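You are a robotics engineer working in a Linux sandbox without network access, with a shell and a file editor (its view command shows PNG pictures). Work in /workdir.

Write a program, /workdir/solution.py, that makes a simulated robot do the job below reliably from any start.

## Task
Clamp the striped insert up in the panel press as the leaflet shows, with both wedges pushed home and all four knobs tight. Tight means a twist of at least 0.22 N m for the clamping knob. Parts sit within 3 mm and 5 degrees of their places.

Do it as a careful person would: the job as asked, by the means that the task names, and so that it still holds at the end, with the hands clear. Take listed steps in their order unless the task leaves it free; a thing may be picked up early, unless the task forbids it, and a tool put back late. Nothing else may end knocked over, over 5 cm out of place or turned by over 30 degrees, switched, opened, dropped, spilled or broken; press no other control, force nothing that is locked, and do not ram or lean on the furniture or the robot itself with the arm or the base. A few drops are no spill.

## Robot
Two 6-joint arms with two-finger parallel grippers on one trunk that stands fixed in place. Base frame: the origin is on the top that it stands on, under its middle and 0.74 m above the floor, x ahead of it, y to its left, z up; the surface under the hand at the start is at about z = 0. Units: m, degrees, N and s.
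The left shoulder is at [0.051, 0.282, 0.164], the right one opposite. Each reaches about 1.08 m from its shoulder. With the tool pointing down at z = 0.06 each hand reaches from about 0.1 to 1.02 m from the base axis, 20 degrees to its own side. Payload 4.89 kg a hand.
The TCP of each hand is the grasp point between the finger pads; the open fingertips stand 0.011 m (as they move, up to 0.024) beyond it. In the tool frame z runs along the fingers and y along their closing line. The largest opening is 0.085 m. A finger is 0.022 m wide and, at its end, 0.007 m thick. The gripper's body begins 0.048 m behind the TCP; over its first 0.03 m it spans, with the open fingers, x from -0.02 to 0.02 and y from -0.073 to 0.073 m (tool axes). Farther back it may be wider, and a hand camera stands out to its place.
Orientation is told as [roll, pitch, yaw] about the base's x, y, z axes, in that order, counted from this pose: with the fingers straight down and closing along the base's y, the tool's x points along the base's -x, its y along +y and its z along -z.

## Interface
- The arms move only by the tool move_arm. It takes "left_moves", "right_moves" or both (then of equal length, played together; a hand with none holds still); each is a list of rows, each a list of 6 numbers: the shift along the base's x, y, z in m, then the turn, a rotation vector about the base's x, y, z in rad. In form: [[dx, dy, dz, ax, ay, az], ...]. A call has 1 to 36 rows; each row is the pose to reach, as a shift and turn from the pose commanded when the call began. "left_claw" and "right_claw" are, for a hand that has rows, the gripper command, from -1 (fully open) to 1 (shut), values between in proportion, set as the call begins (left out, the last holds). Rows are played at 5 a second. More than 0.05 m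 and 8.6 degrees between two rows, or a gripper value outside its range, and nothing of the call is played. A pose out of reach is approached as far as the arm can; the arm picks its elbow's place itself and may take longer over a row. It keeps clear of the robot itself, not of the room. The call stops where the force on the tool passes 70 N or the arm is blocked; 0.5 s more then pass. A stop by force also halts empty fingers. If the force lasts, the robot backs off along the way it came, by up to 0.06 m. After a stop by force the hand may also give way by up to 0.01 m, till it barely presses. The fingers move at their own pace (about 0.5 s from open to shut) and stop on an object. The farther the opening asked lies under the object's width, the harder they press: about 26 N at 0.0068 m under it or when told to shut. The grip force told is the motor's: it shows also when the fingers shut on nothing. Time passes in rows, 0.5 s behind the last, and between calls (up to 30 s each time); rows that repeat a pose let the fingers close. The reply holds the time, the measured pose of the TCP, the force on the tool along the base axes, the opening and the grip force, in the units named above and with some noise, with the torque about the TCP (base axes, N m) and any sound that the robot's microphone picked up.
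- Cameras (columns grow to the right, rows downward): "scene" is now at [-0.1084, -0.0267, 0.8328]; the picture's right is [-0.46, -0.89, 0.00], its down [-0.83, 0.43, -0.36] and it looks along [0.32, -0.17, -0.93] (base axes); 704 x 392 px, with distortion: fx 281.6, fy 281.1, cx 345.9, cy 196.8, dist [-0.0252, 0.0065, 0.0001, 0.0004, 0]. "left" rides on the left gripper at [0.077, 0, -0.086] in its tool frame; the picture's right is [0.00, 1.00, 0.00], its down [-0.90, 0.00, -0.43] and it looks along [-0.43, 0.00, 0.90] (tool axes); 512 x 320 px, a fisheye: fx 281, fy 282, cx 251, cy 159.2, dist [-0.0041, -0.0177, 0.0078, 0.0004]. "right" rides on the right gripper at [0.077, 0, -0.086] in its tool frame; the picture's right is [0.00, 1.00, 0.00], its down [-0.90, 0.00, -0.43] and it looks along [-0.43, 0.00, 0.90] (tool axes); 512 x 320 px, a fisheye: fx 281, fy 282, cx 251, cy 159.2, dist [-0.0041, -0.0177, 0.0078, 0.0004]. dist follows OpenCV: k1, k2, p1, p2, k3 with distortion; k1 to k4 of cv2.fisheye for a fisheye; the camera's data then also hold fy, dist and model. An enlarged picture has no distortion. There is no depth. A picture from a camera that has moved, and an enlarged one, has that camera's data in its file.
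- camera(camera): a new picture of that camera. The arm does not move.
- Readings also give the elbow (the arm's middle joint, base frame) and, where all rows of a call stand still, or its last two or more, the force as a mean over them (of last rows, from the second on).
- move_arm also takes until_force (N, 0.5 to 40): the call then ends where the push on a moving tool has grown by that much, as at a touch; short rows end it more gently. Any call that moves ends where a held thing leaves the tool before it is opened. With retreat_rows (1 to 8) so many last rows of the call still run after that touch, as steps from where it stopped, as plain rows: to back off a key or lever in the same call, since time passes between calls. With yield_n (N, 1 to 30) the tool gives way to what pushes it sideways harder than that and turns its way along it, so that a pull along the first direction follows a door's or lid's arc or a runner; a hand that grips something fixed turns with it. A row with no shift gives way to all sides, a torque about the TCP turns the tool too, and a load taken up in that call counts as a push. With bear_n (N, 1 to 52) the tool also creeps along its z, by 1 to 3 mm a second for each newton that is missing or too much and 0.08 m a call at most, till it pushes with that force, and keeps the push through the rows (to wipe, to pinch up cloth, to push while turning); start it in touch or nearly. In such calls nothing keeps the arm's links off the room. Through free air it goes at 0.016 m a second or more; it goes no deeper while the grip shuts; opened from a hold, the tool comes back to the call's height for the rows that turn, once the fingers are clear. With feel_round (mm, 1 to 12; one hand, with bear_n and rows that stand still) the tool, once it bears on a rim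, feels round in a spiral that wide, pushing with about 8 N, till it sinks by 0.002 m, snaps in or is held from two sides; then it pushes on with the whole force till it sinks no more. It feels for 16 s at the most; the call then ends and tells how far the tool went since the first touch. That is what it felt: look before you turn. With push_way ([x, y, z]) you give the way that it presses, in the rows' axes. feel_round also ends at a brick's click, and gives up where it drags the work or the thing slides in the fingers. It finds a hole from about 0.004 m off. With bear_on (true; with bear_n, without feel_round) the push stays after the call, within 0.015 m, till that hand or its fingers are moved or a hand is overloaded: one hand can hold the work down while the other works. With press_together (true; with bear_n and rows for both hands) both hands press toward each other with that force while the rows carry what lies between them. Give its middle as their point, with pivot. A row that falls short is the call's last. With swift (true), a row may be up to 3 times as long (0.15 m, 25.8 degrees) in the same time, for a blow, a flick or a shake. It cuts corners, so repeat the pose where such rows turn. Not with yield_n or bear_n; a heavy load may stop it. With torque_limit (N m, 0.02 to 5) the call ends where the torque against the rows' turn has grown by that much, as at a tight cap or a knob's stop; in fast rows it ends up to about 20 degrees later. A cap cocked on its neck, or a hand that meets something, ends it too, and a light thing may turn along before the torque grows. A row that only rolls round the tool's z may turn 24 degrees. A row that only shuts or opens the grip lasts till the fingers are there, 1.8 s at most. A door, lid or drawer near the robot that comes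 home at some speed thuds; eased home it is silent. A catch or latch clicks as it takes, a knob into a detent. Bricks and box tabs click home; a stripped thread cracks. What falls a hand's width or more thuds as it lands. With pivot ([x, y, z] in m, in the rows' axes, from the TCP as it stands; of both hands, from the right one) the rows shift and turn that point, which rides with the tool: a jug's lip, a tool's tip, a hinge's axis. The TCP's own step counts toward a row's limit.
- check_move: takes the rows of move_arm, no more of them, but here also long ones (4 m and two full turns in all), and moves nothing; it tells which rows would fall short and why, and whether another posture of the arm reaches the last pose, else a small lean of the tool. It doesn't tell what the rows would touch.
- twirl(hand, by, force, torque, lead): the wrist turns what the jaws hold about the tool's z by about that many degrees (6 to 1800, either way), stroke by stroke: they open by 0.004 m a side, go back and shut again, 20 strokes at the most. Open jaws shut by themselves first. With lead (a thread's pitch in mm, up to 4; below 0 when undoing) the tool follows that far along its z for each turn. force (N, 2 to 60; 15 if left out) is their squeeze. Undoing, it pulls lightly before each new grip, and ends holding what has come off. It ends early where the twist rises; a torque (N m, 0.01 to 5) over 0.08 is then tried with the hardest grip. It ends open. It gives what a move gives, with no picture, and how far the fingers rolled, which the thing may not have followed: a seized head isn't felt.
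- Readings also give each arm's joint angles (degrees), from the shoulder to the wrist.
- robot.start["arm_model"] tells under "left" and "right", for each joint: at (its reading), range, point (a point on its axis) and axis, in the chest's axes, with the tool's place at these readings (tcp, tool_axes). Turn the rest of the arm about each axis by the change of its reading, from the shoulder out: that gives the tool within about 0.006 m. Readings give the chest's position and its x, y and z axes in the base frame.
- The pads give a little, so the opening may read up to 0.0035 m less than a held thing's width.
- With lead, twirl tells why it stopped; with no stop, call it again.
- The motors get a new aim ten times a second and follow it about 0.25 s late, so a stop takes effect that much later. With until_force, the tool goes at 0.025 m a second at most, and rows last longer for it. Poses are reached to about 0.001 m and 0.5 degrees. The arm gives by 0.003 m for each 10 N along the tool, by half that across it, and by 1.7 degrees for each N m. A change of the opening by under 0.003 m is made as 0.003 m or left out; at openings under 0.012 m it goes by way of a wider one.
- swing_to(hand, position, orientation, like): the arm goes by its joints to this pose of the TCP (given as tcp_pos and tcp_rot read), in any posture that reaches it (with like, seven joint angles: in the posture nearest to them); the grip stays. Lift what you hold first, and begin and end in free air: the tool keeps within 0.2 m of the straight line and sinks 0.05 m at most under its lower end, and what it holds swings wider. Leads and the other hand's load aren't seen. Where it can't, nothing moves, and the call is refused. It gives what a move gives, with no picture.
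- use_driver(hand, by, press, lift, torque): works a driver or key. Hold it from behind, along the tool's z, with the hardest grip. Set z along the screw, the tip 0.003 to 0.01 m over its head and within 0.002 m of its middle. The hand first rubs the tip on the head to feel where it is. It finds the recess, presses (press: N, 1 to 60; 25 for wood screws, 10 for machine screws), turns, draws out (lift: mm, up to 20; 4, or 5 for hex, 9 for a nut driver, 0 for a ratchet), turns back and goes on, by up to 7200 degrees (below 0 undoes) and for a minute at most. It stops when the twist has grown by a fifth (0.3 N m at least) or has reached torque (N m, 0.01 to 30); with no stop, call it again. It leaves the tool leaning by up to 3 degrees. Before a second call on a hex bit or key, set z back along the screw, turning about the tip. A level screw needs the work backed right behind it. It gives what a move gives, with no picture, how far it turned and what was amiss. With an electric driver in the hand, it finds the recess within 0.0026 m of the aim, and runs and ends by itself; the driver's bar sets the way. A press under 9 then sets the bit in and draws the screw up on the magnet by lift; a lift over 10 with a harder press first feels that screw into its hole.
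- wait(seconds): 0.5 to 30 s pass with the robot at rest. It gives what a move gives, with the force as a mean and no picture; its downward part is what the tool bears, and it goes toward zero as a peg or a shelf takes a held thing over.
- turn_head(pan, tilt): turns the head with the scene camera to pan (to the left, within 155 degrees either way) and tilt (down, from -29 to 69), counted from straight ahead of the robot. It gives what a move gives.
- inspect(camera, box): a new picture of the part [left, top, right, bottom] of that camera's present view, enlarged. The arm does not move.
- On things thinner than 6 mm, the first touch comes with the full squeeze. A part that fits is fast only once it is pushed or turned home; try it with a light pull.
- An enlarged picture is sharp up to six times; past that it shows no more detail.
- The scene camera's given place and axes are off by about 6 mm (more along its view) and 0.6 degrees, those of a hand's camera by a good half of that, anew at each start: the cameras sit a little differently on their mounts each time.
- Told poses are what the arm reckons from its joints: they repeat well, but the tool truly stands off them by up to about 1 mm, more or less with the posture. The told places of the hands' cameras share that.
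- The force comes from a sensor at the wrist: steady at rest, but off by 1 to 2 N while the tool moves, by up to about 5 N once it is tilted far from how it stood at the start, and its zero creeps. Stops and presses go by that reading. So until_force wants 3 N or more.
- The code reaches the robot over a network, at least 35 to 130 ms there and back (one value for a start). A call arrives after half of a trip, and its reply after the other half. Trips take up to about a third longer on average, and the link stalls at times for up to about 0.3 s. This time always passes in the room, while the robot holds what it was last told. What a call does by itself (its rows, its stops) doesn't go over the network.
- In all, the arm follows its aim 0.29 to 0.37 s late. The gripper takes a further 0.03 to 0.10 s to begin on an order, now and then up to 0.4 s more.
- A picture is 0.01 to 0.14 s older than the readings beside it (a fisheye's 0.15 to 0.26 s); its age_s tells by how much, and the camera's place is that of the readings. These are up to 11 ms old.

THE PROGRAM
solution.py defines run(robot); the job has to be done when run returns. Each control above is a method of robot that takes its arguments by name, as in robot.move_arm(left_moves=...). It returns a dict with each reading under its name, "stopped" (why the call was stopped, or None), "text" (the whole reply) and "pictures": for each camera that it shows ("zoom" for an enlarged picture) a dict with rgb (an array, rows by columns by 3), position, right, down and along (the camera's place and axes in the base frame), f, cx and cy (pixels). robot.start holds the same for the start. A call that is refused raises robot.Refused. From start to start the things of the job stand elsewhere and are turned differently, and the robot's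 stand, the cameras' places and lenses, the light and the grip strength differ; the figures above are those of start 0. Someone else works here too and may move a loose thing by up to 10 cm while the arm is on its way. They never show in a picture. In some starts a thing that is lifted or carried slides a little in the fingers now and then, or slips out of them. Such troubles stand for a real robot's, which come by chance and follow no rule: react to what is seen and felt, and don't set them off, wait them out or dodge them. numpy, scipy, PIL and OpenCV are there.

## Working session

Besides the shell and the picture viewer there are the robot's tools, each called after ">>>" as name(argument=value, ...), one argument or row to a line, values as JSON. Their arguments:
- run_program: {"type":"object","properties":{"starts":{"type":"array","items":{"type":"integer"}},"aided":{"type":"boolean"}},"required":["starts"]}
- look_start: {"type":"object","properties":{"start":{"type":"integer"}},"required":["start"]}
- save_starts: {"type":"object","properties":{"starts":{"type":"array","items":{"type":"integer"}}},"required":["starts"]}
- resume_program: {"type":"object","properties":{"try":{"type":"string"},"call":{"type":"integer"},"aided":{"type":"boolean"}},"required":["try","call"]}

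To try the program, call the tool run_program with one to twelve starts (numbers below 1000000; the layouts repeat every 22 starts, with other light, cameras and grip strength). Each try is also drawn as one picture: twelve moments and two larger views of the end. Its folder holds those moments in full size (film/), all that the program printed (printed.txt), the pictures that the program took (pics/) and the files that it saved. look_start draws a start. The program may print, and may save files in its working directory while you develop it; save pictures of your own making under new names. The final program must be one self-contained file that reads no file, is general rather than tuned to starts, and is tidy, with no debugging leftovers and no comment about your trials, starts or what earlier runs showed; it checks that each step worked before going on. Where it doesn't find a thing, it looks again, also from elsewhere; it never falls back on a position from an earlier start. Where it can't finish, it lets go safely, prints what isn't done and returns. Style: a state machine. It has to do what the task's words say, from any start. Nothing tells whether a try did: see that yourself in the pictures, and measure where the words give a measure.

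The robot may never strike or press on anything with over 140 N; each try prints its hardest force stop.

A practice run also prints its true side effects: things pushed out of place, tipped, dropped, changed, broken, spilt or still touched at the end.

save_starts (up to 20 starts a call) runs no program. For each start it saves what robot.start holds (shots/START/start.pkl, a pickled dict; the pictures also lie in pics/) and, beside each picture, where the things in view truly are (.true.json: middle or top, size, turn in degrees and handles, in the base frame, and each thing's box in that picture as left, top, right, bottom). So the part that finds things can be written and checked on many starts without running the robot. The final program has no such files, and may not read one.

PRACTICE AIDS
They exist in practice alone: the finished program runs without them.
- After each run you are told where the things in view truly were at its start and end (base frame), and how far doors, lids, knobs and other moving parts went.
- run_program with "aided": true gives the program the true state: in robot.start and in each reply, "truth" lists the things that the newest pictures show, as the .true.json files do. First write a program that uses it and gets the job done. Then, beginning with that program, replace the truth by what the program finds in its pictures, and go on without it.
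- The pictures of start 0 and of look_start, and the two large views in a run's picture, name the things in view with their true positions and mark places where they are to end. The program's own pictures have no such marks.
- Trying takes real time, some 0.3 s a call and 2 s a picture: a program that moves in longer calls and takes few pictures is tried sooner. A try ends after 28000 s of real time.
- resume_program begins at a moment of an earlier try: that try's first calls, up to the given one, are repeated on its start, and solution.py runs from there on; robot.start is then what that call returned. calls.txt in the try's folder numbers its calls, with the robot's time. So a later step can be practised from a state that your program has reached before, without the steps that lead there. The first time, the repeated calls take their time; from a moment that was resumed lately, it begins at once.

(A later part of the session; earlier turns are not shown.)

```bash
cd /workdir && cat src/2_arm.py src/4_plan.py
```

```text
# ---------------------------------------------------------------- the arms

TOOL_DOWN = np.diag([-1.0, 1.0, -1.0])
FULL_OPENING = 0.085
ROLL_LIMIT = 168.0
WRIST_OFFSET = 0.134


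def tip_length(opening):
    """How far the fingertips stand beyond the TCP at this opening."""
    return math.sqrt(0.0575 ** 2 - (opening / 2 - 0.0057) ** 2) - 0.033


def hand_boxes(opening):
    """The hand in its level frame as boxes: x from, x to, |y| from, |y| to, underside over the TCP."""
    half, tip = opening / 2, -tip_length(opening)
    return np.array([(-0.011, 0.011, half, half + 0.007, tip),
                     (-0.011, 0.011, half, half + 0.013, tip + 0.007),
                     (-0.0195, 0.0195, half, half + 0.019, tip + 0.030),
                     (-0.0195, 0.0195, half, half + 0.032, tip + 0.040),
                     (-0.020, 0.020, 0.0, 0.060 + 0.3 * half, 0.048),
                     (-0.103, 0.056, 0.0, 0.020, 0.066),
                     (-0.041, 0.041, 0.0, 0.043, 0.078)])


class Arm:
    """One arm with its fingers straight down. A pose is (x, y, z, yaw)."""

    def __init__(self, robot, hand):
        self.robot, self.hand = robot, hand
        self.side = 1.0 if hand == "left" else -1.0
        start = robot.start
        self.base = (np.array(start["chest position"])
                     + np.array(start["arm_model"][hand]["point"][0]))[:2]
        self.reply = start
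        self.parked = False
        self.resync()
        self.lens = picture = start["pictures"][hand]
        self.eye = (picture["position"] - self.position) @ self.axes
        self.eye_axes = np.array([picture[name] for name in ("right", "down", "along")]) @ self.axes
        self.mount = np.zeros(6)
        self.press = None

    def read(self, name):
        return self.reply[f"{self.hand}_{name}"]

    @property
    def position(self):
        return np.array(self.read("tcp_pos"), float)

    @property
    def axes(self):
        return Rotation.from_euler("xyz", self.read("tcp_rot"), degrees=True).as_matrix() @ TOOL_DOWN

    @property
    def pose(self):
        return self.unwound([*self.position, self.read("tcp_rot")[2]])

    @property
    def width(self):
        return self.read("width")

    @property
    def force(self):
        return np.array(self.read("wrist_force"), float)

    def resync(self):
        """Take the measured pose for the commanded one."""
        roll, pitch, yaw = self.read("tcp_rot")
        self.aim, self.aim_tilt = self.pose, turn_z(yaw) @ np.radians([roll, pitch, 0.0])

    def settle(self):
        """In free air: make up for what the commanded pose has strayed from the measured one."""
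        if np.linalg.norm(self.position - self.aim[:3]) > 0.001 or abs(np.array(self.read("tcp_rot")[:2])).max() > 0.45:
            self.resync()

    def heading(self, point):
        """The way the arm faces, and how far it stretches, with the TCP over this point."""
        dx, dy = point[0] - self.base[0], point[1] - self.base[1]
        reach = math.sqrt(max(dx * dx + dy * dy - WRIST_OFFSET ** 2, 1e-6))
        angle = math.degrees(math.atan2(dy, dx) + self.side * math.atan2(WRIST_OFFSET, reach))
        return wrap(angle), reach

    def ceiling(self, point):
        """How high the TCP can rise over this point."""
        return math.sqrt(max(0.8 ** 2 - (self.heading(point)[1] - 0.1) ** 2, 0.0)) - 0.078

    def point_at(self, heading, reach):
        return to_world((*self.base, heading), [reach, -self.side * WRIST_OFFSET])

    def unwound(self, pose):
        """The same pose with the yaw that the wrist can come to without passing its stop."""
        heading = self.heading(pose)[0]
        return np.array([pose[0], pose[1], pose[2], heading + wrap(pose[3] - heading)])

    def roll(self, pose):
        return wrap(pose[3] - self.heading(pose)[0])

    def clear_of_itself(self, pose, boxes):
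        """Whether these boxes of the hand and its load stay ahead of the arm's own shoulder."""
        corners = np.array([(x, sign * row[3]) for row in boxes for x in row[:2] for sign in (1, -1)])
        heading, reach = self.heading(pose)
        return reach + to_world((0, 0, pose[3] - heading), corners)[:, 0].min() > 0.07

    def arc(self, start, end, count=24):
        """Poses from start to end that go round the arm's own base."""
        a, b = (np.array([*self.heading(p), p[2], self.roll(p)]) for p in (start, end))
        path = []
        for share in np.arange(1, count + 1) / count:
            heading, reach, z, roll = a + share * (b - a)
            path.append(np.array([*self.point_at(heading, reach), z, heading + roll]))
        return path

    def rows(self, path):
        rows = []
        for pose in path:
            turn = np.array([0.0, 0.0, math.radians(pose[3] - self.aim[3])])
            if abs(turn[2]) < 3.0:
                turn = (Rotation.from_rotvec(turn) * Rotation.from_rotvec(-self.aim_tilt)).as_rotvec()
            rows.append([float(v) for v in (*(np.asarray(pose[:3]) - self.aim[:3]), *turn)])
        return rows

    def spaced(self, path, step):
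        """The path in even rows. step limits a row's length: one for all, or one for each leg."""
        path = np.array([self.aim, *path], float)
        moves = abs(np.diff(path, axis=0))
        length = np.linalg.norm(moves[:, :3], axis=1) + 0.0015 * moves[:, 3]
        along = np.r_[0.0, np.cumsum(np.maximum(length / step, moves[:, 3] / 7.5) + 1e-9)]
        marks = np.linspace(0, along[-1], max(1, math.ceil(along[-1] - 1e-6)) + 1)[1:]
        return list(np.column_stack([np.interp(marks, along, column) for column in path.T]))

    def shortfall(self, path):
        """Why the arm could not follow this path, or None."""
        path = [*path[:-2][::max(1, math.ceil(len(path) / 30))], *path[-2:]]
        reply = self.robot.check_move(**{f"{self.hand}_moves": self.rows(path)})
        return reply.get(f"{self.hand} hand would fall short")

    def send(self, path, opening=None, **options):
        """One call of move_arm. True if it ran to its end."""
        if opening is not None:
            options[f"{self.hand}_claw"] = float(np.clip(1 - 2 * opening / FULL_OPENING, -1, 1))
        self.reply = self.robot.move_arm(**{f"{self.hand}_moves": self.rows(path)}, **options)
        self.aim, self.aim_tilt = np.array(path[-1], float), np.zeros(3)
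        done = not self.reply["stopped"] and np.linalg.norm(self.position - self.aim[:3]) < 0.012
        if not done or "bear_n" in options:
            self.resync()
        return done

    def follow(self, path, step=0.045, hold=0, **options):
        path = self.spaced(path, step)
        path += [path[-1]] * hold
        while path:
            count = 1
            while count < min(36, len(path)) and abs(path[count][3] - self.aim[3]) < 165:
                count += 1
            if not self.send(path[:count], **options):
                return False
            path = path[count:]
        return True

    def line(self, pose, **options):
        return self.follow([self.unwound(pose)], **options)

    def screw(self, angle, rate, lead=0.0, **options):
        """Roll clockwise by this angle, rate degrees a row, sinking by the lead for each turn."""
        count = math.ceil(abs(angle) / rate)
        change = np.array([0.0, 0.0, -lead / 360, -1.0]) * angle / count
        return self.send([self.aim + change * (row + 1) for row in range(count)], **options)

    def wait(self, seconds=0.5):
        self.reply = self.robot.wait(seconds=seconds)

    def raised(self, heading, reach):
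        """A pose high over everything; the heading is counted outward."""
        return np.array([*self.point_at(self.side * heading, reach), 0.38, self.side * heading])

    def look(self, points):
        """An enlarged picture from the hand's camera that takes in these points."""
        local = ((points - self.position) @ self.axes - self.eye) @ self.eye_axes.T
        off = np.hypot(local[:, 0], local[:, 1]) + 1e-9
        pixels = self.lens["f"] * local[:, :2] * (np.arctan2(off, local[:, 2]) / off)[:, None]
        pixels += self.lens["cx"], self.lens["cy"]
        size = np.array(self.lens["rgb"].shape[1::-1])
        low, high = np.clip(pixels.min(0), 0, size - 80), np.clip(pixels.max(0), 0, size)
        corners = [int(v) for v in (*low, *np.maximum(high, low + 80))]
        picture = self.robot.inspect(camera=self.hand, box=corners)["pictures"]["zoom"]
        fingers = [Prism(flip(box(*row[:4])), row[4], 0.078).placed(level(self.pose), self.position[2])
                   for row in hand_boxes(self.width)[:5] for flip in (np.array, mirrored)]
        axes = np.array([picture[name] for name in ("right", "down", "along")])
        eye = self.position + self.eye @ self.eye_axes.T @ axes
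        return View({**picture, "position": eye}, self.mount, fingers)


# ---------------------------------------------------------------- room to move

CRUISE = 0.115
TALL = 0.1
KNOB_OPENING = 0.043


class Room:
    """What stands in the way, as points on the tops of things. What overhangs counts as solid."""

    def __init__(self, points):
        self.points = points

    def near(self, point, radius):
        return Room(self.points[np.linalg.norm(self.points[:, :2] - point[:2], axis=1) < radius])

    def between(self, low, high=np.inf):
        return Room(self.points[(self.points[:, 2] > low) & (self.points[:, 2] <= high)])

    def offsets(self, pose, boxes, enough):
        """How far beside and how far under each box the points are that may come within this distance."""
        points = self.points[self.points[:, 2] > pose[2] + boxes[:, 4].min() - enough]
        x, y = to_local(level(pose), points[:, :2]).T
        close = ((x > boxes[:, 0].min() - enough) & (x < boxes[:, 1].max() + enough)
                 & (abs(y) < boxes[:, 3].max() + enough))
        x, y, z = x[close], abs(y[close]), points[close, 2]
        x0, x1, y0, y1, underside = boxes.T[..., None]
        beside = np.hypot(np.maximum(x0 - x, x - x1).clip(0), np.maximum(y0 - y, y - y1).clip(0))
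        return beside, pose[2] + underside - z

    def clearance(self, pose, boxes, enough=0.02):
        """The least distance from these boxes of a hand at this pose to anything."""
        beside, under = self.offsets(pose, boxes, enough)
        return float(np.hypot(beside, under.clip(0)).min(initial=enough))

    def floor(self, pose, boxes, margin, over=0.014):
        """The height, that of the pose at least, at which the boxes pass over all that is within the margin."""
        beside, under = self.offsets(pose, boxes, max(margin, over))
        return pose[2] + float((over - under[beside <= margin]).max(initial=0.0))


def part_box(part, droop=0.0):
    """A part as a box in the frame in which it is given."""
    body = part.body
    x, y = body.outline.T
    return np.array([(x.min(), x.max(), 0.0, abs(y).max(), body.foot - droop)])


def space_round(part, room, enough):
    """How near the part is to anything that rises over its underside."""
    return room.clearance(pose_at(part.frame, 0.0), part_box(Part(part.kind, np.zeros(3), -1.0)), enough)


@dataclass
class Grip:
    """A way to set the hand on something. load is the part in the hand's level frame, shift a way to drag it."""
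    pose: np.ndarray
    opening: float
    cost: float = 0.0
    part: Part = None
    load: Part = None
    shift: np.ndarray = None


def holds(part):
    """Places of the hand in a part's frame, each with a cost. They keep a part's end under the camera."""
    kind = part.kind
    if kind.round:
        lean = np.radians(part.tilt) * [1, -1]
        return [(compose((0, 0, yaw), (aside, 0, 0)), 200 * abs(aside) + 12 * abs(to_local((0, 0, yaw), lean)[1]))
                for yaw in range(0, 360, 60 if kind is KNOB and not part.astray else 15)
                for aside in ((0.0, 0.0065, -0.0065) if any(part.tilt) else (0.0,))]
    if kind is WEDGE:
        return [((0.023, 0.0, 0.0), 0.0), ((0.023, 0.0, 180.0), 1.5), ((0.008, 0.0, 0.0), 3.0), ((0.008, 0.0, 180.0), 3.5)]
    least = kind.length / 2 - (0.081 if kind is CAUL else 0.074)
    return [(compose((0, 0, flip), (-least - more, 0, 0)), 40 * more)
            for flip in (0.0, 180.0) for more in (0.0, 0.008, 0.016, 0.024)]


def grip_depth(part):
    """How far under a part's top the fingertips go."""
    if part.kind is WASHER:
        return 0.0045 if part.z == RAIL_TOP or any(part.tilt) else 0.0033
    return {BAR: 0.007, WEDGE: 0.009, CAUL: 0.014, KNOB: 0.012}.get(part.kind, 0.010)


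def grips_on(part, room):
    """The grips for which there is room, best first."""
    kind, grips, depth = part.kind, [], grip_depth(part)
    room = room.near(part.frame, kind.length / 2 + 0.13)
    if space_round(part, room.between(TALL), 0.005) < 0.005:
        return grips
    if part.z != RAIL_TOP:
        room = room.between(part.body.foot + 0.001)
    for place, cost in holds(part):
        spot = np.array([place[0] * (not kind.round), 0.0, kind.height / 2])
        x, y, z = posed(part.state, spot) - posed(part.state * [1, 1, 1, 1, 0, 0], spot)
        frame, span = compose(part.frame + [x, y, 0], place), kind.span(place[0])
        pose = pose_at(frame, max(part.z + z + kind.height - depth, -0.0003) + tip_length(span))
        margin, opening = max((min(0.7 * play, room.clearance(pose, hand_boxes(span + 2 * play))), span + 2 * play)
                              for play in (0.007, 0.0045, 0.003, 0.002))
        overhead = room.between(TALL).clearance(pose, hand_boxes(opening))
        if margin > 0.0013 and overhead > 0.004:
            load = Part(kind, relative(frame, part.frame), part.z - pose[2], tilt=part.tilt)
            grips.append(Grip(pose, opening, cost + 1000 * (0.005 - margin) + 50 * (0.02 - overhead), part, load))
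    return sorted(grips, key=lambda grip: grip.cost)


def fingertips_on(part):
    """Ways to bear on a part's top: with both fingertips, or with one of the open hand."""
    kind = part.kind
    opening = max(0.0, 0.4 * kind.length - 0.016)
    for turn, aside in itertools.product((90.0, -90.0), (0.0, 0.005, -0.005)):
        yield compose(part.frame, (0.0, aside, turn)), opening, 100 * abs(aside)
    for share, yaw, finger in itertools.product((0.0, 0.35, -0.35), range(0, 360, 15), (0.046, -0.046)):
        spot = to_world(part.frame, (share * kind.length, 0.0))
        yield compose((*spot, yaw), (0.0, finger, 0.0)), FULL_OPENING, 3.0 + 5 * abs(share)


def drags_for(part, room):
    """Ways to draw a hemmed-in part to where it can be taken, best first."""
    kind, drags = part.kind, []
    room = room.near(part.frame, kind.length / 2 + 0.22)
    beside = room.between(part.z + 0.003, TALL)
    tightest = space_round(part, beside, 0.003)
    for way in ring(1.0, 8) @ turn_z(part.frame[2])[:2, :2].T:
        ends = []
        for length in np.arange(0.004, 0.09, 0.004):
            moved = Part(kind, part.frame + [*(way * length), 0], part.z, tilt=part.tilt)
            if space_round(moved, beside, 0.003) < tightest - 1e-4 or len(ends) > 4:
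                break
            ends += [(grip.cost + 50 * length, length) for grip in grips_on(moved, room)[:1]]
        for frame, opening, cost in fingertips_on(part) if ends else ():
            pose, shift = pose_at(frame, part.z + kind.height + tip_length(opening)), way * min(ends)[1]
            margin = min(room.clearance(pose + [*(shift * share), 0, 0], hand_boxes(opening), 0.008)
                         for share in (0.0, 0.5, 1.0))
            if margin > 0.002:
                drags.append(Grip(pose, opening, min(ends)[0] + cost + 300 * (0.008 - margin), part, shift=shift))
    return sorted(drags, key=lambda drag: drag.cost)


def sweep(arm, pose, room):
    """The highest and the lowest yaw of the widest roll that the hand can make round a knob here."""
    room, boxes = room.between(TALL).near(pose, 0.2), hand_boxes(KNOB_OPENING)

    def free(yaw):
        turned = np.array([*pose[:3], yaw])
        return room.clearance(turned, boxes) > 0.002 and arm.clear_of_itself(turned, boxes)

    yaws = arm.heading(pose)[0] + np.arange(160, -161, -2.5)
    widest = max((list(run) for is_free, run in itertools.groupby(yaws, free) if is_free), key=len, default=[])
    if len(widest) < 4:
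        raise Trouble("there is no room to turn the knob")
    return widest[0], widest[-1]


def courses(arm, start, goal):
    """Ways across: straight, round the arm's base, and with the turn or a bend in one half."""
    def through(*corners):
        path = [corners[0]]
        for a, b in zip(corners, corners[1:]):
            count = 1 + int(np.linalg.norm(b[:2] - a[:2]) / 0.015 + abs(b[3] - a[3]) / 8)
            path += list(np.linspace(a, b, count + 1)[1:])

    yield through(start, goal)
    yield through(start, *arm.arc(start, goal, 8))
    middle = (start + goal) / 2
    for ahead, yaw in itertools.product((0.0, 0.12), (start[3], goal[3])):
        yield through(start, np.array([middle[0] + ahead, *middle[1:3], yaw]), goal)


def routes(arm, goal, boxes, room, lowest):
    """Clear paths to a pose that stay as low as what they cross allows, best first."""
    start, goal = arm.aim, arm.unwound(goal)
    low, tall = room.between(-1.0, TALL), room.between(TALL)
    margin = 0.9 * min(tall.clearance(pose, boxes) for pose in (start, goal))
    found = []
    for path in courses(arm, start, goal):
        path[:, 2] = lowest
        floors = np.array([max(low.floor(pose, boxes, 0.018), tall.floor(pose, boxes, margin)) for pose in path])
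        floors[[0, -1]] = np.maximum(floors[[0, -1]], [start[2], goal[2]])
        moves = abs(np.diff(path, axis=0))
        along = np.r_[0.0, np.cumsum(np.hypot(moves[:, 0], moves[:, 1]) + 0.0015 * moves[:, 3])]
        path[:, 2] = (floors - (abs(along[:, None] - along) - 0.015).clip(0)).max(1)
        if floors.max() < 0.42 and all(arm.clear_of_itself(pose, boxes) for pose in path):
            found.append((floors.max() + 0.2 * along[-1], [*path, goal]))
    return [path for _, path in sorted(found, key=lambda way: way[0])]
```

```bash
cd /workdir && cat src/5_cell.py
```

```text
# ---------------------------------------------------------------- the bench and the arms

GAZES = ((0, 62), (0, 52), (-20, 58), (20, 58))


class Cell:
    """The two arms and what is known of the bench."""

    def __init__(self, robot):
        self.robot = robot
        self.arms = [Arm(robot, hand) for hand in HANDS]
        self.press = None
        self.gaze = GAZES[0]
        self.scene_press = None
        self.feet = [Prism(ring(0.085, 16, arm.base), 0.0, top) for top in (0.05, 0.25) for arm in self.arms]
        self.fixed = np.vstack([prism.roof() for prism in POST + self.feet])
        self.shades = []
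        self.loose = []
        self.vacant = []
        self.seated = []
        self.load = None

    # -- what is where

    def on_press(self, pose):
        """A pose that is given in the press's frame, in the base frame."""
        return pose_at(compose(self.press, level(pose)), pose[2])

    def bodies(self, without=None, loose=None):
        """The press, what sits in it and the loose parts."""
        parts = [*(self.loose if loose is None else loose),
                 *(part.placed(self.press) for part in self.seated if part is not without)]
        return [prism.placed(self.press) for prism in PRESS_BODY] + [p.body for p in parts if p is not without]

    def room(self, without=None):
        return Room(np.vstack([self.fixed, *(prism.roof() for prism in self.bodies(without))]))

    def boxes(self, opening=None):
        """The hand at its present opening and at this one, and its load, which may droop on the way."""
        boxes = hand_boxes(self.arm.width)
        if opening is not None:
            boxes = np.vstack([boxes[:5], hand_boxes(opening)])
        return boxes if self.load is None else np.vstack([boxes, part_box(self.load, 0.08 * self.load.kind.length)])

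    # -- moving about

    def park(self, arm):
        if arm.parked:
            return
        heading, reach = arm.heading(arm.aim)
        up = pose_at(level(arm.aim), max(arm.aim[2], min(0.38, arm.ceiling(arm.aim))))
        high = np.array([*arm.point_at(heading, min(reach, 0.72)), 0.38, arm.aim[3]])
        ready = arm.raised(np.clip(arm.side * heading, -15, 160), 0.38)
        if not arm.follow([up, high, *arm.arc(high, ready), *arm.arc(ready, arm.raised(160, 0.45))]):
            raise Trouble(f"the {arm.hand} arm was stopped on its way aside")
        arm.parked = True

    def use(self, arm):
        """Make this the working arm, with the other one out of its way."""
        for other in self.arms:
            if other is not arm:
                self.park(other)
        self.arm, was_parked, arm.parked = arm, arm.parked, False
        if was_parked and not arm.follow(arm.arc(arm.aim, arm.raised(-15, 0.38))):
            raise Trouble(f"the {arm.hand} arm was stopped on its way to the bench")
        if arm.press is not None:
            self.press = arm.press

    def route(self, goal, then=None, opening=None):
        """A path to the goal that the arm can follow, and on to a second pose; None if there is none."""
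        arm = self.arm
        beyond = [] if then is None else [arm.unwound(then)]
        if any(abs(arm.roll(pose)) > ROLL_LIMIT for pose in (goal, *beyond)):
            return None
        lowest = CRUISE if self.load is None else 0.034 - self.load.body.foot
        for path in routes(arm, goal, self.boxes(opening), self.room(), lowest)[:3]:
            if not arm.shortfall(path + beyond):
                return path
        return None

    def travel(self, path, opening=None):
        """Follow a path, the slower the nearer it comes to things."""
        if path is None:
            raise Trouble("no clear way leads there")
        room, boxes = self.room(), self.boxes(opening)
        gaps = np.array([room.clearance(pose, boxes, 0.075) for pose in (self.arm.aim, *path)])
        steps = np.clip(0.6 * np.minimum(gaps[1:], gaps[:-1]), 0.012, 0.045 if self.load is None else 0.02)
        if not self.arm.follow(path, step=steps, hold=2, opening=opening):
            raise Trouble(f"the arm was stopped on its way: {self.arm.reply['stopped']}")
        self.arm.settle()

    def effort(self, arm, pose):
        """What it costs to work at this pose with this arm."""
        reach = arm.heading(pose)[1]
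        if not 0.16 < reach < 0.88 or abs(arm.roll(pose)) > ROLL_LIMIT:
            return np.inf
        return 30 * max(0.0, 0.25 - reach, reach - 0.7) + abs(arm.roll(pose)) / 200

    def reach(self, grips, above, extra=lambda arm, grip: 0.0):
        """Bring an empty hand this far over the cheapest grip that an arm can get to; that grip."""
        options = [(grip.cost + self.effort(arm, grip.pose) + extra(arm, grip)
                    + (abs(wrap(grip.pose[3] - arm.aim[3])) / 200 if arm is self.arm else 2.0), arm, grip)
                   for grip in grips for arm in self.arms]
        options = sorted((option for option in options if option[0] < np.inf), key=lambda option: option[0])
        for arm in dict.fromkeys(option[1] for option in options):
            self.use(arm)
            for grip in [option[2] for option in options if option[1] is arm][:10]:
                path = self.route(grip.pose + [0, 0, above, 0], grip.pose, grip.opening)
                if path:
                    self.travel(path, grip.opening)
                    return grip
        return None

    def shift(self, pose, step=0.012, **options):
        if not self.arm.line(pose, step=step, **options):
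            raise Trouble(f"the hand was stopped: {self.arm.reply['stopped']}")

    def height(self, z):
        """The present aim at another height."""
        return pose_at(level(self.arm.aim), z)

    def rise(self, by=0.03, to=CRUISE):
        pose = self.height(max(to, self.arm.aim[2] + by))
        if self.load is not None or not self.arm.line(pose, step=0.012, hold=1):
            self.shift(pose, hold=1)
        self.arm.settle()

    def lower(self, z, force=6.0, step=0.004):
        """Go down to this height or to a touch; how far above it the hand ends."""
        self.arm.line(self.height(z), step=step, until_force=force)
        return self.arm.position[2] - z

    def grip(self, opening):
        """Set the opening and wait for the fingers."""
        self.arm.send([self.arm.aim], opening)

    def holding(self, kind):
        """Whether the fingers stand as wide as a part of this kind."""
        narrowest, widest = (0.011, 0.021) if kind is WEDGE else (kind.width, kind.width)
        return narrowest - 0.0035 < self.arm.width < widest + 0.002 and self.arm.read("grasp_force") > 5

    # -- looking

    def overview(self):
        for arm in self.arms:
            self.park(arm)
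        self.robot.turn_head(pan=self.gaze[0], tilt=self.gaze[1])
        boxes = [[u - 125, v - 69, u + 125, v + 69] for u in (235, 465) for v in (160, 285)]
        return [View(self.robot.inspect(camera="scene", box=b)["pictures"]["zoom"]) for b in boxes]

    def calibrate(self, arm):
        """Find the press with this hand's camera from several sides, and with it the camera's true mount."""
        self.use(arm)
        corners = to_world(self.press, np.insert(PLATE, 2, FENCE_TOP, axis=1))
        views = []
        for x, y, z, yaw in ((0.0, 0.06, 0.24, 0), (0.0, -0.09, 0.18, 0), (0.0, -0.02, 0.16, -90),
                             (-0.03, 0.0, 0.16, -170), (0.03, 0.03, 0.14, 80)):
            path = self.route(self.on_press((x, arm.side * y, z, arm.side * yaw)), opening=FULL_OPENING)
            if path:
                self.travel(path, FULL_OPENING)
                views.append(arm.look(corners))
        if len(views) < 3:
            raise Trouble("the press can't be looked at from enough sides")
        state = [*self.press[:2], 0.0, self.press[2], 0.0, 0.0]
        rough = fit_edges(views[:1], PRESS_EDGES, state, [0.012, 0.012, 0.004, 1.0, 0, 0])
        fit = fit_edges(views, PRESS_EDGES, rough.state * [1, 1, 0, 1, 0, 0], [0.004, 0.004, 0, 0.6, 0, 0],
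                        mount_spread=[0.003] * 3 + [0.4] * 3)
        if not fit.holds(0.7, 500):
            raise Trouble("the hand's camera doesn't make out the press")
        arm.mount, arm.press = fit.mount, fit.frame
        self.press = arm.press

    def map_fixtures(self, views, seen_press):
        """Note the leaflet and the wall."""
        leaflet, back = find_leaflet(views, seen_press), find_back_edge(views, seen_press)
        wall = compose(self.press, (back + 0.005, 0.0, 0.0))
        self.fixed = np.vstack([prism.roof() for prism in POST + self.feet + [p.placed(wall) for p in WALL]])
        self.shades = [Prism(box(0.0, 1.0, -1.0, 1.0), 0.0, 0.001).placed(wall), *POST[:2], *self.feet[:2]]
        if leaflet is not None:
            leaflet = compose(self.press, relative(seen_press, leaflet))
            self.fixed = np.vstack([self.fixed, to_world(leaflet, LEAFLET_POINTS)])
            self.shades.append(LEAFLET_SHADE.placed(leaflet))

    def note(self, found, wanted):
        """Keep the likeliest of these findings and of the older ones as the loose parts.

        The neighbours' things lie farther off.
        """
        def likelihood(part):
            return part.score - 0.2 * (abs(to_local(self.press, part.frame[:2])[1]) > 0.44)
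        older = [part for part in self.loose if not any(overlap(part, new) and part.kind is new.kind for new in found)]
        self.loose = []
        for part in sorted(found + older, key=likelihood, reverse=True):
            if wanted.count(part.kind) > sum(other.kind is part.kind for other in self.loose):
                self.loose.append(part)

    def map_parts(self, views, seen, kinds, wanted):
        """Find loose parts in the overview, after laying its press on the one that the hands saw."""
        offset = compose(seen.frame, inverse(self.press))
        views = [view.within(offset, seen.state[2]) for view in views]
        found = find_parts(views, kinds, (-0.12, -0.62), (0.75, 0.62), self.bodies(loose=[]) + self.shades)
        self.note([part for part in found
                   if not any(part.kind is gone.kind and overlap(part, gone) for gone in self.vacant)], wanted)

    def map_behind_press(self, wanted):
        """The press hides what lies close behind it from the head: look there with a hand."""
        strip = to_world(self.press, box(0.11, 0.21, -0.21, 0.21))
        if self.hover(strip.mean(0), 0.24):
            view = self.arm.look(np.insert(strip, 2, 0.0, axis=1))
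            kinds = [kind for kind in KINDS if kind is not WASHER]
            found = find_parts([view], kinds, strip.min(0), strip.max(0), self.bodies(loose=[]) + self.shades)
            self.note([part for part in found if part.score > 0.7], wanted)

    def map_rail(self):
        """The washers lie on a rail: its ridge runs along the line that most of them are on."""
        spots = np.array([part.frame[:2] for part in self.loose if part.kind is WASHER])
        lines = [np.array([*a, math.degrees(math.atan2(*(b - a)[::-1]))])
                 for a, b in itertools.combinations(spots, 2)]
        if lines:
            line = min(lines, key=lambda f: np.minimum(abs(to_local(f, spots)[:, 1]), 0.01).sum())
            along = to_local(line, spots)[:, 0]
            ridge = Prism(box(along.min() - 0.04, along.max() + 0.04, -0.004, 0.004), 0.0, RAIL_TOP)
            self.fixed = np.vstack([self.fixed, ridge.placed(line).roof()])

    def locate(self, part):
        """Look for the part under the hand, and note it and its neighbours where they are. None if it's gone."""
        reach = part.kind.length / 2 + 0.035
        view = self.arm.look(np.insert(ring(reach, 12, part.frame[:2]), 2, part.z + 0.01, axis=1))
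        self.loose.remove(part)
        cover = [prism.placed(self.press) for prism in PRESS_BODY] + self.shades
        if part.astray:
            found = [refine([view], part, cover, 0.002)]
        else:
            low, high = part.frame[:2] - reach - 0.02, part.frame[:2] + reach + 0.02
            found = find_parts([view], [part.kind], low, high, cover, part.z)
        found = [p for p in found if p.score > (0.55 if part.astray else 0.65) and p.distance(part.frame) < 0.03]
        if not found:
            self.vacant.append(part)
            return None
        part = min(found, key=lambda p: p.distance(part.frame))
        for index, other in enumerate(self.loose):
            if space_round(part, Room(other.body.roof()), 0.035) < 0.035:
                seen = refine([view], other, [*cover, part.body], 0.004)
                if seen.score > 0.6:
                    self.loose[index] = seen
        self.loose.append(part)
        return part

    def measure_load(self, slack):
        """Look where the part is in the hand; the view."""
        arm, load = self.arm, self.load
        frame, z = level(arm.pose), arm.position[2]
        near, reach = load.body.outline[:, 0].min(), load.kind.width / 2 + 0.015 + slack
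        window = box(max(near - 0.02 - slack, -0.11), 0.02, -reach, reach)
        view = arm.look(to_world(frame, np.insert(window, 2, z + load.z + load.kind.height, axis=1)))
        held = fit_held(view.within(frame, z), load, slack) if self.holding(load.kind) else None
        if held is None:
            raise Trouble(f"the {load.kind.name} doesn't show in the hand as it should")
        self.load = held
        if abs(held.tilt[0]) > (2.8 if held.kind.length >= BAR.length else 6.0):
            raise Trouble(f"the {load.kind.name} has tipped in the fingers")
        return view

    def press_in(self, view):
        """The press's frame as a view from the hand shows it."""
        cover = [part.placed(self.press).body for part in self.seated]
        if self.load is not None:
            cover.append(self.load.placed(level(self.arm.pose), self.arm.position[2]).body)
        fit = fit_edges([view.within(self.press, 0.0, cover)], PRESS_EDGES, np.zeros(6),
                        [0.0006, 0.0006, 0, 0.1, 0, 0], search=False)
        return compose(self.press, fit.frame) if fit.holds(0.55, 12) else self.press

    def inspect_seat(self, part, slack=0.002):
        """The fit, in the press's frame, of a part that should sit there; None if it doesn't show."""
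        kind = part.kind
        corners = posed(part.placed(self.press).state, kind.edges.points)
        view = self.arm.look(np.vstack([corners + [dx, dy, 0] for dx, dy in ring(0.02, 4)]))
        view = view.within(self.press_in(view))
        view.cover += PRESS_BODY[1:] + [other.body for other in self.seated if other.body.top > part.body.top + 0.001]
        spread = {WASHER: [0.0005, 0.0005, 0.004, 0, 0, 0], KNOB: [0.0005, 0.0005, 0.004, 20.0, 0, 0]}.get(
            kind, [slack, slack, 0.0005, 0.7, 1.0, 0])
        fit = fit_edges([view], kind.edges, part.state, spread)
        return fit if fit.holds(0.55, 20) else None

    def hover(self, point, z):
        """Bring an open hand over this spot, or near it; whether that could be done."""
        room, boxes = self.room(), hand_boxes(FULL_OPENING)
        grips = [Grip(np.array([*(point[:2] + aside), z, yaw]), FULL_OPENING, 40 * np.linalg.norm(aside))
                 for aside in (np.zeros(2), *ring(0.04, 8), *ring(0.08, 8)) for yaw in range(0, 360, 45)]
        return self.reach([grip for grip in grips if room.clearance(grip.pose, boxes) > 0.012], 0.0) is not None

    def rested(self, part, views, cover):
        """The part set level on what is under it, if the views bear that out."""
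        flat = Part(part.kind, np.array([*part.middle[:2], part.frame[2]]))
        under = Room(np.vstack([self.fixed, *(prism.roof() for prism in self.bodies(loose=[]))]))
        footprint = part_box(Part(part.kind, np.zeros(3))) * 0.7
        under = under.between(0.0, part.body.foot + 0.006)
        flat.z = round(under.floor(pose_at(flat.frame, 0.0), footprint, 0.001, 0.0), 4)
        if abs(part.middle[2] - flat.middle[2]) > 0.006:
            return part
        flat = refine(views, flat, cover, 0.002)
        return flat if flat.score > max(0.7, part.score - (0.15 if part.up[2] > 0.995 else 0.06)) else part

    def scan(self, kind, point, wanted):
        """Look down on this spot from three places, and note the parts of this kind there, however they lie."""
        if not self.hover(point, 0.22):
            return
        arm, reach = self.arm, 0.12 + kind.length / 2
        window = np.insert(ring(reach, 12, point[:2]), 2, 0.02, axis=1)
        views, middle = [arm.look(window)], arm.aim
        for aside in to_world((0, 0, middle[3]), [(-0.04, 0.05), (-0.04, -0.05), (0.04, 0.05), (0.04, -0.05)]):
            path = self.route(middle + [*aside, 0, 0]) if len(views) < 3 else None
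            if path:
                self.travel(path)
                views.append(arm.look(window))
        self.note(self.strays_in(views, kind, point), wanted)

    def possible(self, part):
        """Whether a part can lie like this: neither in the air nor within something."""
        points = posed(part.state, ALL_ROUND.get(part.kind, part.kind.edges).points)
        others = [other for other in self.loose if other.kind is not part.kind]
        sunk = max(-points[:, 2].min(), *(prism.depth(points) for prism in self.bodies(loose=[])))
        borne = points[:, 2].min() < RAIL_TOP + 0.005 or max(p.depth(points) for p in self.bodies(loose=others)) > -0.005
        return sunk < 0.0048 and borne

    def strays_in(self, views, kind, point):
        reach = 0.12 + kind.length / 2
        cover = self.bodies(loose=[part for part in self.loose if part.kind is not kind]) + self.shades
        seated = [part.placed(self.press) for part in self.seated if part.kind is kind]
        found = [part for part in find_strays(views, kind, point[:2] - reach, point[:2] + reach, cover, self.possible)
                 if not any(overlap(part, other) and part.z < other.z + 0.01 for other in seated)]
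        return [self.rested(part, views, cover) for part in distinct(found)]
```

```bash
cd /workdir && cat src/6_job.py
```

```text
# ---------------------------------------------------------------- the job

WEDGE_HOME = 0.0665
LEAD = 0.00125
RUN_DOWN = 1500.0
TIGHT = 0.4
PATIENCE = 10


@dataclass(eq=False)
class Step:
    """A part's place in the press, and where it is set down before it is pushed there."""
    home: Part
    landing: np.ndarray


def leaflet_steps():
    steps, edge = [], FENCE_X
    for kind in (MAPLE, WALNUT, PADAUK, WALNUT, MAPLE, BAR):
        home = np.array([edge - kind.width / 2, 0.0, 90.0])
        steps.append(Step(Part(kind, home, PLATE_TOP), home - [0.0088 if kind is BAR else 0.018, 0, 0]))
        edge -= kind.width
    for side in (-1, 1):
        home = np.array([edge - 0.0076, side * WEDGE_HOME, side * 94.09])
        steps.append(Step(Part(WEDGE, home, PLATE_TOP), home + [-0.0022, side * 0.031, 0]))
    caul_z = PLATE_TOP + MAPLE.height
    seats = [Part(CAUL, np.array([0.0, y, 0.0]), caul_z) for y in (-STUD_Y, STUD_Y)]
    for kind, z in ((WASHER, caul_z + CAUL.height), (KNOB, caul_z + CAUL.height + WASHER.height)):
        seats += [Part(kind, np.array([*stud, 0.0]), z) for stud in STUDS]
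    return steps + [Step(seat, seat.frame) for seat in seats]


class Job(Cell):
    """The state machine. Each state is a method that returns the next one."""

    def __init__(self, robot):
        super().__init__(robot)
        self.steps = leaflet_steps()
        self.slack_knobs = [step.home for step in self.steps if step.home.kind is KNOB]
        self.slack_knobs.sort(key=lambda knob: (knob.frame[1], -knob.frame[0]))
        self.surveyed = False
        self.part = None
        self.way = None
        self.placed = None
        self.lost_at = None
        self.blocked = []
        self.troubles = 0
        self.repeats = 0

    def run(self, state):
        while state is not None:
            try:
                state = state()
            except (Trouble, self.robot.Refused) as trouble:
                print(f"{state.__name__}: {trouble}")
                self.troubles += 1
                state = self.recover if self.troubles < PATIENCE else self.give_up

    @property
    def step(self):
        return self.steps[0]

    @property
    def kind(self):
        return self.step.home.kind

    @property
    def due(self):
        """The steps that may come next: like parts in like places are taken in any order."""
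        return list(itertools.takewhile(lambda step: step.home.kind is self.kind, self.steps))

    @property
    def wanted(self):
        return [step.home.kind for step in self.steps]

    @property
    def at_hand(self):
        """The loose parts of the kind that is due."""
        return [part for part in self.loose if part.kind is self.kind]

    @property
    def height_to_pass(self):
        """How far over its seat the present part clears what it has to go into."""
        top = STUD_TOP if self.kind in (CAUL, WASHER, KNOB) else PLATE_TOP + MAPLE.height
        return top - self.step.home.z

    def choose(self, step):
        self.steps.insert(0, self.steps.pop(self.steps.index(step)))

    def landings(self, step, load, press):
        """The poses of the hand that bring this load to a step's landing."""
        period = 15.0 if load.kind.round else load.kind.period
        return [pose_at(compose(compose(press, step.landing + [0, 0, turn]), inverse(load.frame)), step.home.z - load.z)
                for turn in np.arange(0, 360, period)]

    # -- finding and taking a part

    def survey(self):
        """Find the press, calibrate the hands' cameras on it, and map the bench."""
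        self.gaze = GAZES[self.troubles % len(GAZES)]
        views = self.overview()
        seen = find_press(views)
        if seen is None:
            raise Trouble("the press isn't in sight")
        self.press, self.scene_press = seen.frame, seen
        levelled = [view.within(np.zeros(3), seen.state[2]) for view in views]
        self.map_fixtures(levelled, seen.frame)
        for arm in self.arms:
            self.calibrate(arm)
        self.map_fixtures(levelled, seen.frame)
        self.map_parts(views, seen, KINDS, self.wanted)
        self.map_rail()
        self.map_behind_press(self.wanted)
        self.surveyed, self.troubles = True, 0
        return self.approach

    def ways_to_take(self, parts):
        """Grips on these parts, and drags too where no grip is an easy one."""
        ways = [grip for part in parts for grip in grips_on(part, self.room(part))]
        if not ways or (min(way.cost for way in ways) > 2.5 and self.repeats < 2):
            ways += [drag for part in parts for drag in drags_for(part, self.room(part))]
        for way, pose in itertools.product(ways, self.blocked):
            way.cost += 3.0 * (np.linalg.norm(way.pose[:2] - pose[:2]) < 0.005 and abs(wrap(way.pose[3] - pose[3])) < 8)
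        return ways

    def placing_effort(self, arm, way):
        if way.load is None:
            return 1.5
        return min(5.0, *(self.effort(arm, pose) for step in self.due
                          for pose in self.landings(step, way.load, self.press)))

    def approach(self):
        """Bring a hand over the easiest part of the kind that is due, and look at it. One that is astray goes first."""
        if not self.steps:
            return self.tighten
        if not self.at_hand:
            return self.search
        parts = [part for part in self.at_hand if part.astray] or self.at_hand
        way = self.reach(self.ways_to_take(parts), 0.085, self.placing_effort)
        self.part = parts[0] if way is None else way.part
        self.lost_at = self.part.frame[:2]
        if way is None:
            self.vacant.append(self.part)
            raise Trouble(f"no hand can get at a {self.kind.name}")
        self.part = self.locate(self.part)
        if self.part is None:
            raise Trouble(f"the {self.kind.name} isn't where it was seen")
        return self.close_in

    def close_in(self):
        """Set the hand just over the part; the hand that has seen it, if it can."""
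        self.way = self.reach(self.ways_to_take([self.part]), 0.03,
                              lambda arm, way: self.placing_effort(arm, way) + 20 * (arm is not self.arm))
        if self.way is None:
            raise Trouble(f"there is no room to take the {self.kind.name}")
        return self.pick if self.way.shift is None else self.draw_clear

    def pick(self):
        """Take the part and lift it. One that lay aslant is laid down level first."""
        part, grip = self.part, self.way
        if self.lower(grip.pose[2]) > max(0.0022, grip_depth(part) - 0.005):
            self.blocked.append(grip.pose)
            raise Trouble(f"the fingers met something beside the {part.kind.name}")
        self.grip(0.0)
        if not self.holding(part.kind):
            raise Trouble(f"the fingers didn't shut on the {part.kind.name}")
        self.load = Part(part.kind, grip.load.frame, part.z - self.arm.position[2], tilt=part.tilt)
        self.loose.remove(part)
        self.shift(self.height(self.arm.aim[2] + 0.02), step=0.007, hold=1)
        self.repeats = 0
        if any(part.tilt):
            return self.put_aside
        self.measure_load(0.008)
        return self.carry

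    def draw_clear(self):
        """Draw a part that is hemmed in a little way along the bench, with fingertips on its top."""
        part, drag = self.part, self.way
        self.repeats += 1
        if self.repeats > 5 or self.lower(drag.pose[2] - 0.002, step=0.003) > 0.0055:
            self.blocked.append(drag.pose)
            raise Trouble(f"the {part.kind.name} can't be drawn clear")
        self.arm.line(self.arm.aim + [*drag.shift, 0, 0], step=0.002, bear_n=8.0)
        self.rise()
        part.frame = part.frame + [*drag.shift, 0]
        return self.approach

    # -- putting it in its place

    def carry(self):
        """Take the load over its landing; a knob so that the wrist has its whole roll ahead."""
        arm, room, options = self.arm, self.room(), []
        boxes = hand_boxes(arm.width + 0.006)
        for step in self.due:
            poses = self.landings(step, self.load, self.press)
            if self.kind is KNOB:
                poses = [np.array([*poses[0][:3], sweep(arm, poses[0], room)[0]])]
            options += [(self.effort(arm, pose) + abs(arm.unwound(pose)[3] - arm.aim[3]) / 200
                         + np.linalg.norm(pose[:2] - arm.aim[:2])
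                         - 200 * room.clearance(pose + [0, 0, 0.012, 0], boxes), step, pose) for pose in poses]
        for _, step, pose in sorted(options, key=lambda option: option[0])[:10]:
            path = self.route(pose + [0, 0, self.height_to_pass + 0.012, 0], pose)
            if path:
                self.choose(step)
                self.travel(path)
                return self.seat
        raise Trouble(f"this hand can't take the {self.kind.name} to its place")

    def line_up(self, slack, above):
        """Look, and bring the load this far over its landing; the hand's pose at the landing."""
        arm = self.arm
        press = self.press_in(self.measure_load(slack))
        poses = self.landings(self.step, self.load, press)
        pose = arm.unwound(min(poses, key=lambda p: abs(wrap(p[3] - arm.aim[3]))))
        if self.kind.round:
            over_stud = (*compose(press, self.step.landing)[:2], arm.aim[3])
            pose = pose_at(compose(over_stud, (*-self.load.frame[:2], 0)), pose[2])
        elif self.kind.length == BAR.length:
            pose = pose_at(compose(level(pose), (-0.0003, 0.0, 0.0)), pose[2])
        self.shift(pose + [0, 0, above, 0], hold=2)
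        return pose

    def wiggle(self, pose, offsets):
        """Slide the load about on what it has met, bearing lightly, and go down again."""
        arm = self.arm
        z = arm.position[2] - 0.0015
        arm.follow([pose_at(compose(level(pose), (x, y, 0.0)), z) for x, y in offsets], step=0.001, until_force=20.0)
        arm.line(pose_at(level(pose), z))
        self.lower(pose[2], step=0.003)

    def seat(self):
        """Lower the load into its place. A washer is let go just over the caul, which a push there would tip."""
        arm, kind = self.arm, self.kind
        above = self.height_to_pass + 0.004
        self.line_up(0.006, above + 0.002)
        pose = self.line_up(0.0015, above)
        pose[:2] += np.clip(arm.aim[:2] - arm.position[:2], -0.0006, 0.0006)
        highest = pose[2] + {BAR: 0.0055, WASHER: 0.007, KNOB: 0.0105}.get(kind, 0.0025)
        pose[2] += 0.004 if kind in (WASHER, KNOB) else -0.002
        arm.line(pose, step=0.003, until_force=6.0)
        for radius in (0.0015, 0.0025):
            if arm.position[2] > highest:
                lengthwise = [(0, 0), (radius + 0.001, 0), (-radius - 0.001, 0)]
                self.wiggle(pose, lengthwise if kind.length == BAR.length else ring(radius, 8))
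        if arm.position[2] > highest:
            raise Trouble(f"the {kind.name} doesn't go down")
        return self.start_thread if kind is KNOB else self.let_go

    def note_placed(self):
        self.placed = Part(self.kind, self.step.landing.copy(), self.step.home.z)
        self.seated.append(self.placed)
        self.load, self.repeats = None, 0

    def let_go(self):
        self.grip(self.arm.width + (0.004 if self.kind is BAR else 0.0055))
        self.note_placed()
        self.rise()
        if self.kind.length == BAR.length:
            return self.push_up
        return self.drive_wedge if self.kind is WEDGE else self.check

    def set_fingers_down(self, x, y):
        """Set the shut fingers just over the plate at this spot of the press; their pose in its frame."""
        poses = [np.array([x, y, PLATE_TOP + 0.0035 + tip_length(0.0), yaw]) for yaw in (90.0, -90.0)]
        room, boxes = self.room().between(TALL), hand_boxes(0.0)
        grips = [Grip(pose, 0.0, -200 * room.clearance(pose, boxes)) for pose in map(self.on_press, poses)]
        grip = self.reach(grips, 0.02)
        if grip is None:
            raise Trouble(f"no hand can get behind the {self.kind.name}")
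        pose = poses[grip is grips[1]]
        self.arm.line(self.on_press(pose), step=0.004, until_force=6.0)
        if self.arm.position[2] > pose[2] + 0.002:
            raise Trouble(f"the fingers met something behind the {self.kind.name}")
        return pose

    def push_up(self):
        """Push the stave or bar against what is there before it."""
        part, home = self.placed, self.step.home
        pose = self.set_fingers_down(part.frame[0] - part.kind.width / 2 - 0.018, 0.0)
        pose[0] = home.frame[0] - part.kind.width / 2 - 0.0125
        self.arm.line(self.on_press(pose + [0.003, 0, 0, 0]), step=0.003, until_force=15.0)
        part.frame = home.frame.copy()
        self.shift(self.on_press(pose - [0.005, 0, 0, 0]))
        self.rise()
        return self.check

    def drive_wedge(self):
        """Push the wedge along the bar to its place: by its thick end, or back by its thin one."""
        wedge, home = self.placed, self.step.home
        out = math.copysign(1.0, wedge.frame[1] - home.frame[1])
        reach = out * (WEDGE.length / 2 + 0.011)
        pose = self.set_fingers_down(-0.082 if out * home.frame[1] > 0 else -0.088, wedge.frame[1] + reach + out * 0.006)
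        arm, pose[1] = self.arm, home.frame[1] + reach
        if arm.line(self.on_press(pose + [0, out * 0.002, 0, 0]), step=0.002, until_force=10.0):
            lag = np.clip(to_local(self.press, arm.position[:2])[1] - pose[1] - out * 0.002, -0.001, 0.001)
            arm.line(self.on_press(pose - [0, lag, 0, 0]), step=0.001, until_force=10.0)
        wedge.frame = np.array([home.frame[0], to_local(self.press, arm.position[:2])[1] - reach, home.frame[2]])
        self.shift(self.on_press(pose + [0, wedge.frame[1] - home.frame[1] + out * 0.005, 0, 0]))
        self.rise()
        return self.check

    def check(self):
        """Look whether the part sits in its place, and push it again if it doesn't."""
        part, home = self.placed, self.step.home
        spot = part.placed(self.press).frame
        seen = self.inspect_seat(part)
        if seen is None and self.hover(spot, 0.16):
            seen = self.inspect_seat(part, 0.006)
        if seen is not None:
            part.frame = seen.frame
            off = seen.frame - home.frame
            self.repeats += 1
            if part.kind is WEDGE and not -0.0012 < off[1] * np.sign(home.frame[1]) < 0.0015 and self.repeats < 4:
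                return self.drive_wedge
            if part.kind.length == BAR.length and off[0] < -0.0018 and self.repeats < 3:
                return self.push_up
        elif part.kind is not KNOB:
            self.seated.remove(part)
            self.placed, self.lost_at = None, spot[:2]
            raise Trouble(f"the {part.kind.name} doesn't show in its place")
        return self.tick_off

    def tick_off(self):
        self.steps.pop(0)
        self.placed, self.lost_at, self.troubles, self.repeats = None, None, 0, 0
        return self.approach

    # -- the knobs

    def start_thread(self):
        """Turn the knob a little on its stud; a light pull tells whether it has caught the thread."""
        arm = self.arm
        lowest = sweep(arm, arm.aim, self.room())[1]
        arm.send([self.height(arm.position[2] - 0.001)] * 2)
        arm.screw(np.clip(arm.aim[3] - lowest, 5.0, 60.0), 8.0, LEAD, torque_limit=0.2)
        pose = self.height(arm.position[2])
        arm.send([pose + [0, 0, 0.002, 0]] * 3)
        if arm.position[2] - pose[2] < 0.001:
            arm.send([pose])
            self.note_placed()
            return self.run_down
        self.repeats += 1
        if self.repeats % 3 == 0:
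            raise Trouble("the knob doesn't catch the thread")
        self.rise(0.012, 0.0)
        return self.carry

    def wind(self, most, rate, torque):
        """Screw the knob in the fingers down in strokes, to this torque; how far it turned."""
        arm, turned = self.arm, 0.0
        highest, lowest = sweep(arm, arm.aim, self.room())
        while turned < most - 1:
            if arm.aim[3] - lowest < 5:
                self.grip(KNOB_OPENING)
                if not arm.screw(arm.aim[3] - highest, 23.0):
                    raise Trouble(f"the hand was stopped: {arm.reply['stopped']}")
                self.grip(0.0)
            if not self.holding(KNOB):
                raise Trouble("the fingers didn't shut on the knob")
            before = arm.aim[3]
            went_on = arm.screw(min(before - lowest, most - turned, 36 * rate), rate, LEAD, torque_limit=torque)
            turned += before - arm.aim[3]
            if not went_on:
                if "torque" not in (arm.reply["stopped"] or ""):
                    raise Trouble(f"the hand was stopped: {arm.reply['stopped']}")
                break
        self.grip(KNOB_OPENING)
        self.rise(0.0, 0.125)
        return turned

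    def run_down(self):
        """Run the knob down to just over its washer: tightened alone, it would tip the caul."""
        self.wind(RUN_DOWN - 60, 23.0, 0.2)
        return self.check

    def tighten(self):
        """Tighten the knobs in turn. One is done when, at a later visit, it hardly gives any more."""
        if not self.slack_knobs:
            return self.finish
        knob, room = self.slack_knobs[0], self.room()
        for arm in sorted(self.arms, key=lambda arm: arm is not self.arm):
            pose = pose_at(compose(arm.press, knob.frame), knob.body.top - 0.011 + tip_length(KNOB.width))
            pose[3] = sweep(arm, pose, room)[0]
            if self.reach([Grip(pose, KNOB_OPENING)], 0.03, lambda other, _: 0.0 if other is arm else np.inf):
                break
        else:
            raise Trouble("no hand can get at a knob")
        if self.lower(pose[2]) > 0.003:
            raise Trouble("the fingers met something beside the knob")
        self.grip(0.0)
        turned = self.wind(2400.0, 9.0, TIGHT)
        if turned > 2390:
            raise Trouble("a knob turns without getting tight")
        self.slack_knobs.pop(0)
        self.repeats += 1
        if turned > 30 and self.repeats < 20:
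            self.slack_knobs.append(knob)
        return self.tighten

    def finish(self):
        for arm in self.arms:
            self.park(arm)
        return self.report

    def report(self):
        missing = [f"{self.wanted.count(kind)} x {kind.name}" for kind in KINDS if kind in self.wanted]
        undone = [f"not in place: {', '.join(missing)}"] if missing else []
        undone += [f"knobs not tight: {len(self.slack_knobs)}"] if self.slack_knobs else []
        print("Not done: " + "; ".join(undone) if undone else "Done: the insert is clamped up in the press.")
        return None

    # -- when something goes wrong

    def recover(self):
        """Get the hand up and find out what it holds."""
        arm = self.arm
        arm.wait()
        arm.resync()
        if self.load is not None and self.holding(self.load.kind):
            self.load.tilt = (20.0, 0.0)
            self.rise(0.02, 0.0)
            return self.put_aside
        if self.load is not None:
            self.load, self.lost_at = None, arm.aim[:2].copy()
        if self.part in self.loose:
            self.loose.remove(self.part)
        if arm.read("grasp_force") > 5 and arm.width > 0.002:
            self.grip(min(arm.width + 0.007, FULL_OPENING))
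        self.rise(0.0)
        if not self.surveyed:
            return self.survey
        if not self.steps:
            return self.tighten
        return self.search if self.placed is None else self.check

    def set_down(self):
        """Lower the load till it rests on something, and let go of it."""
        arm, load = self.arm, self.load
        self.lower(-load.z - 0.01, step=0.003)
        self.grip(arm.width + 0.012)
        self.loose.append(Part(load.kind, compose(level(arm.pose), load.frame), 0.0, 1.0))
        self.load = None
        self.rise()

    def put_aside(self):
        """Set the load down on a free spot of the bench, to take it anew."""
        arm, load, room = self.arm, self.load, self.room()
        boxes = np.vstack([hand_boxes(arm.width + 0.014), part_box(load)])
        poses = [self.on_press((x, y, -load.z, wrap(arm.aim[3] - self.press[2]) + turn)) for turn in (0, 90, -90)
                 for x in np.arange(-0.26, 0.25, 0.03) for y in np.arange(-0.36, 0.37, 0.03)]
        costs = [min(3.0, max(self.effort(other, pose) for other in self.arms)) + self.effort(arm, pose)
                 + 2 * np.linalg.norm(pose[:2] - arm.aim[:2]) - 150 * room.clearance(pose, boxes, 0.03) for pose in poses]
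        for index in np.argsort(costs)[:8]:
            pose = poses[index]
            path = self.route(pose + [0, 0, 0.045, 0], pose) if room.clearance(pose, boxes) > 0.006 else None
            if path:
                self.travel(path)
                self.set_down()
                return self.approach if self.troubles < PATIENCE else self.finish
        raise Trouble(f"there is no room to set the {load.kind.name} down")

    def search(self):
        """Find a missing part again: near where it was, in a new overview, then all over the bench."""
        kind = self.kind
        if self.lost_at is not None:
            self.scan(kind, self.lost_at, self.wanted)
        for step, part in itertools.product(self.due, self.at_hand):
            x, y, yaw = relative(step.home.placed(self.press).frame, part.frame)
            if np.linalg.norm([x, y, (part.z - step.home.z) / 2, wrap(yaw, kind.period) / 2000]) < 0.002:
                self.choose(step)
                self.loose.remove(part)
                self.seated.append(step.home)
                return self.tick_off
        if not self.at_hand:
            views = self.overview()
            seen = fit_edges(views, PRESS_EDGES, self.scene_press.state, [0.001, 0.001, 0.001, 0.2, 0, 0],
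                             self.bodies()[len(PRESS_BODY):])
            self.map_parts(views, seen, [kind], self.wanted)
        for spot in itertools.product((0.0, -0.22, 0.22), (0.0, -0.2, 0.2, -0.4, 0.4)):
            if not self.at_hand:
                self.scan(kind, to_world(self.press, spot), self.wanted)
        if not self.at_hand:
            self.troubles += 3
            self.vacant = []
            raise Trouble(f"no {kind.name} is in sight")
        return self.approach

    def give_up(self):
        """Put down what is held and clear the hands, as far as that can be done."""
        excess = self.troubles - PATIENCE
        if excess > 4:
            return self.report
        self.arm.wait()
        if self.load is None or not self.holding(self.load.kind):
            self.load = None
            self.grip(min(self.arm.width + 0.007, FULL_OPENING))
        elif excess < 2:
            return self.put_aside
        else:
            self.set_down()
        return self.finish


def run(robot):
    job = Job(robot)
    job.run(job.survey)
```

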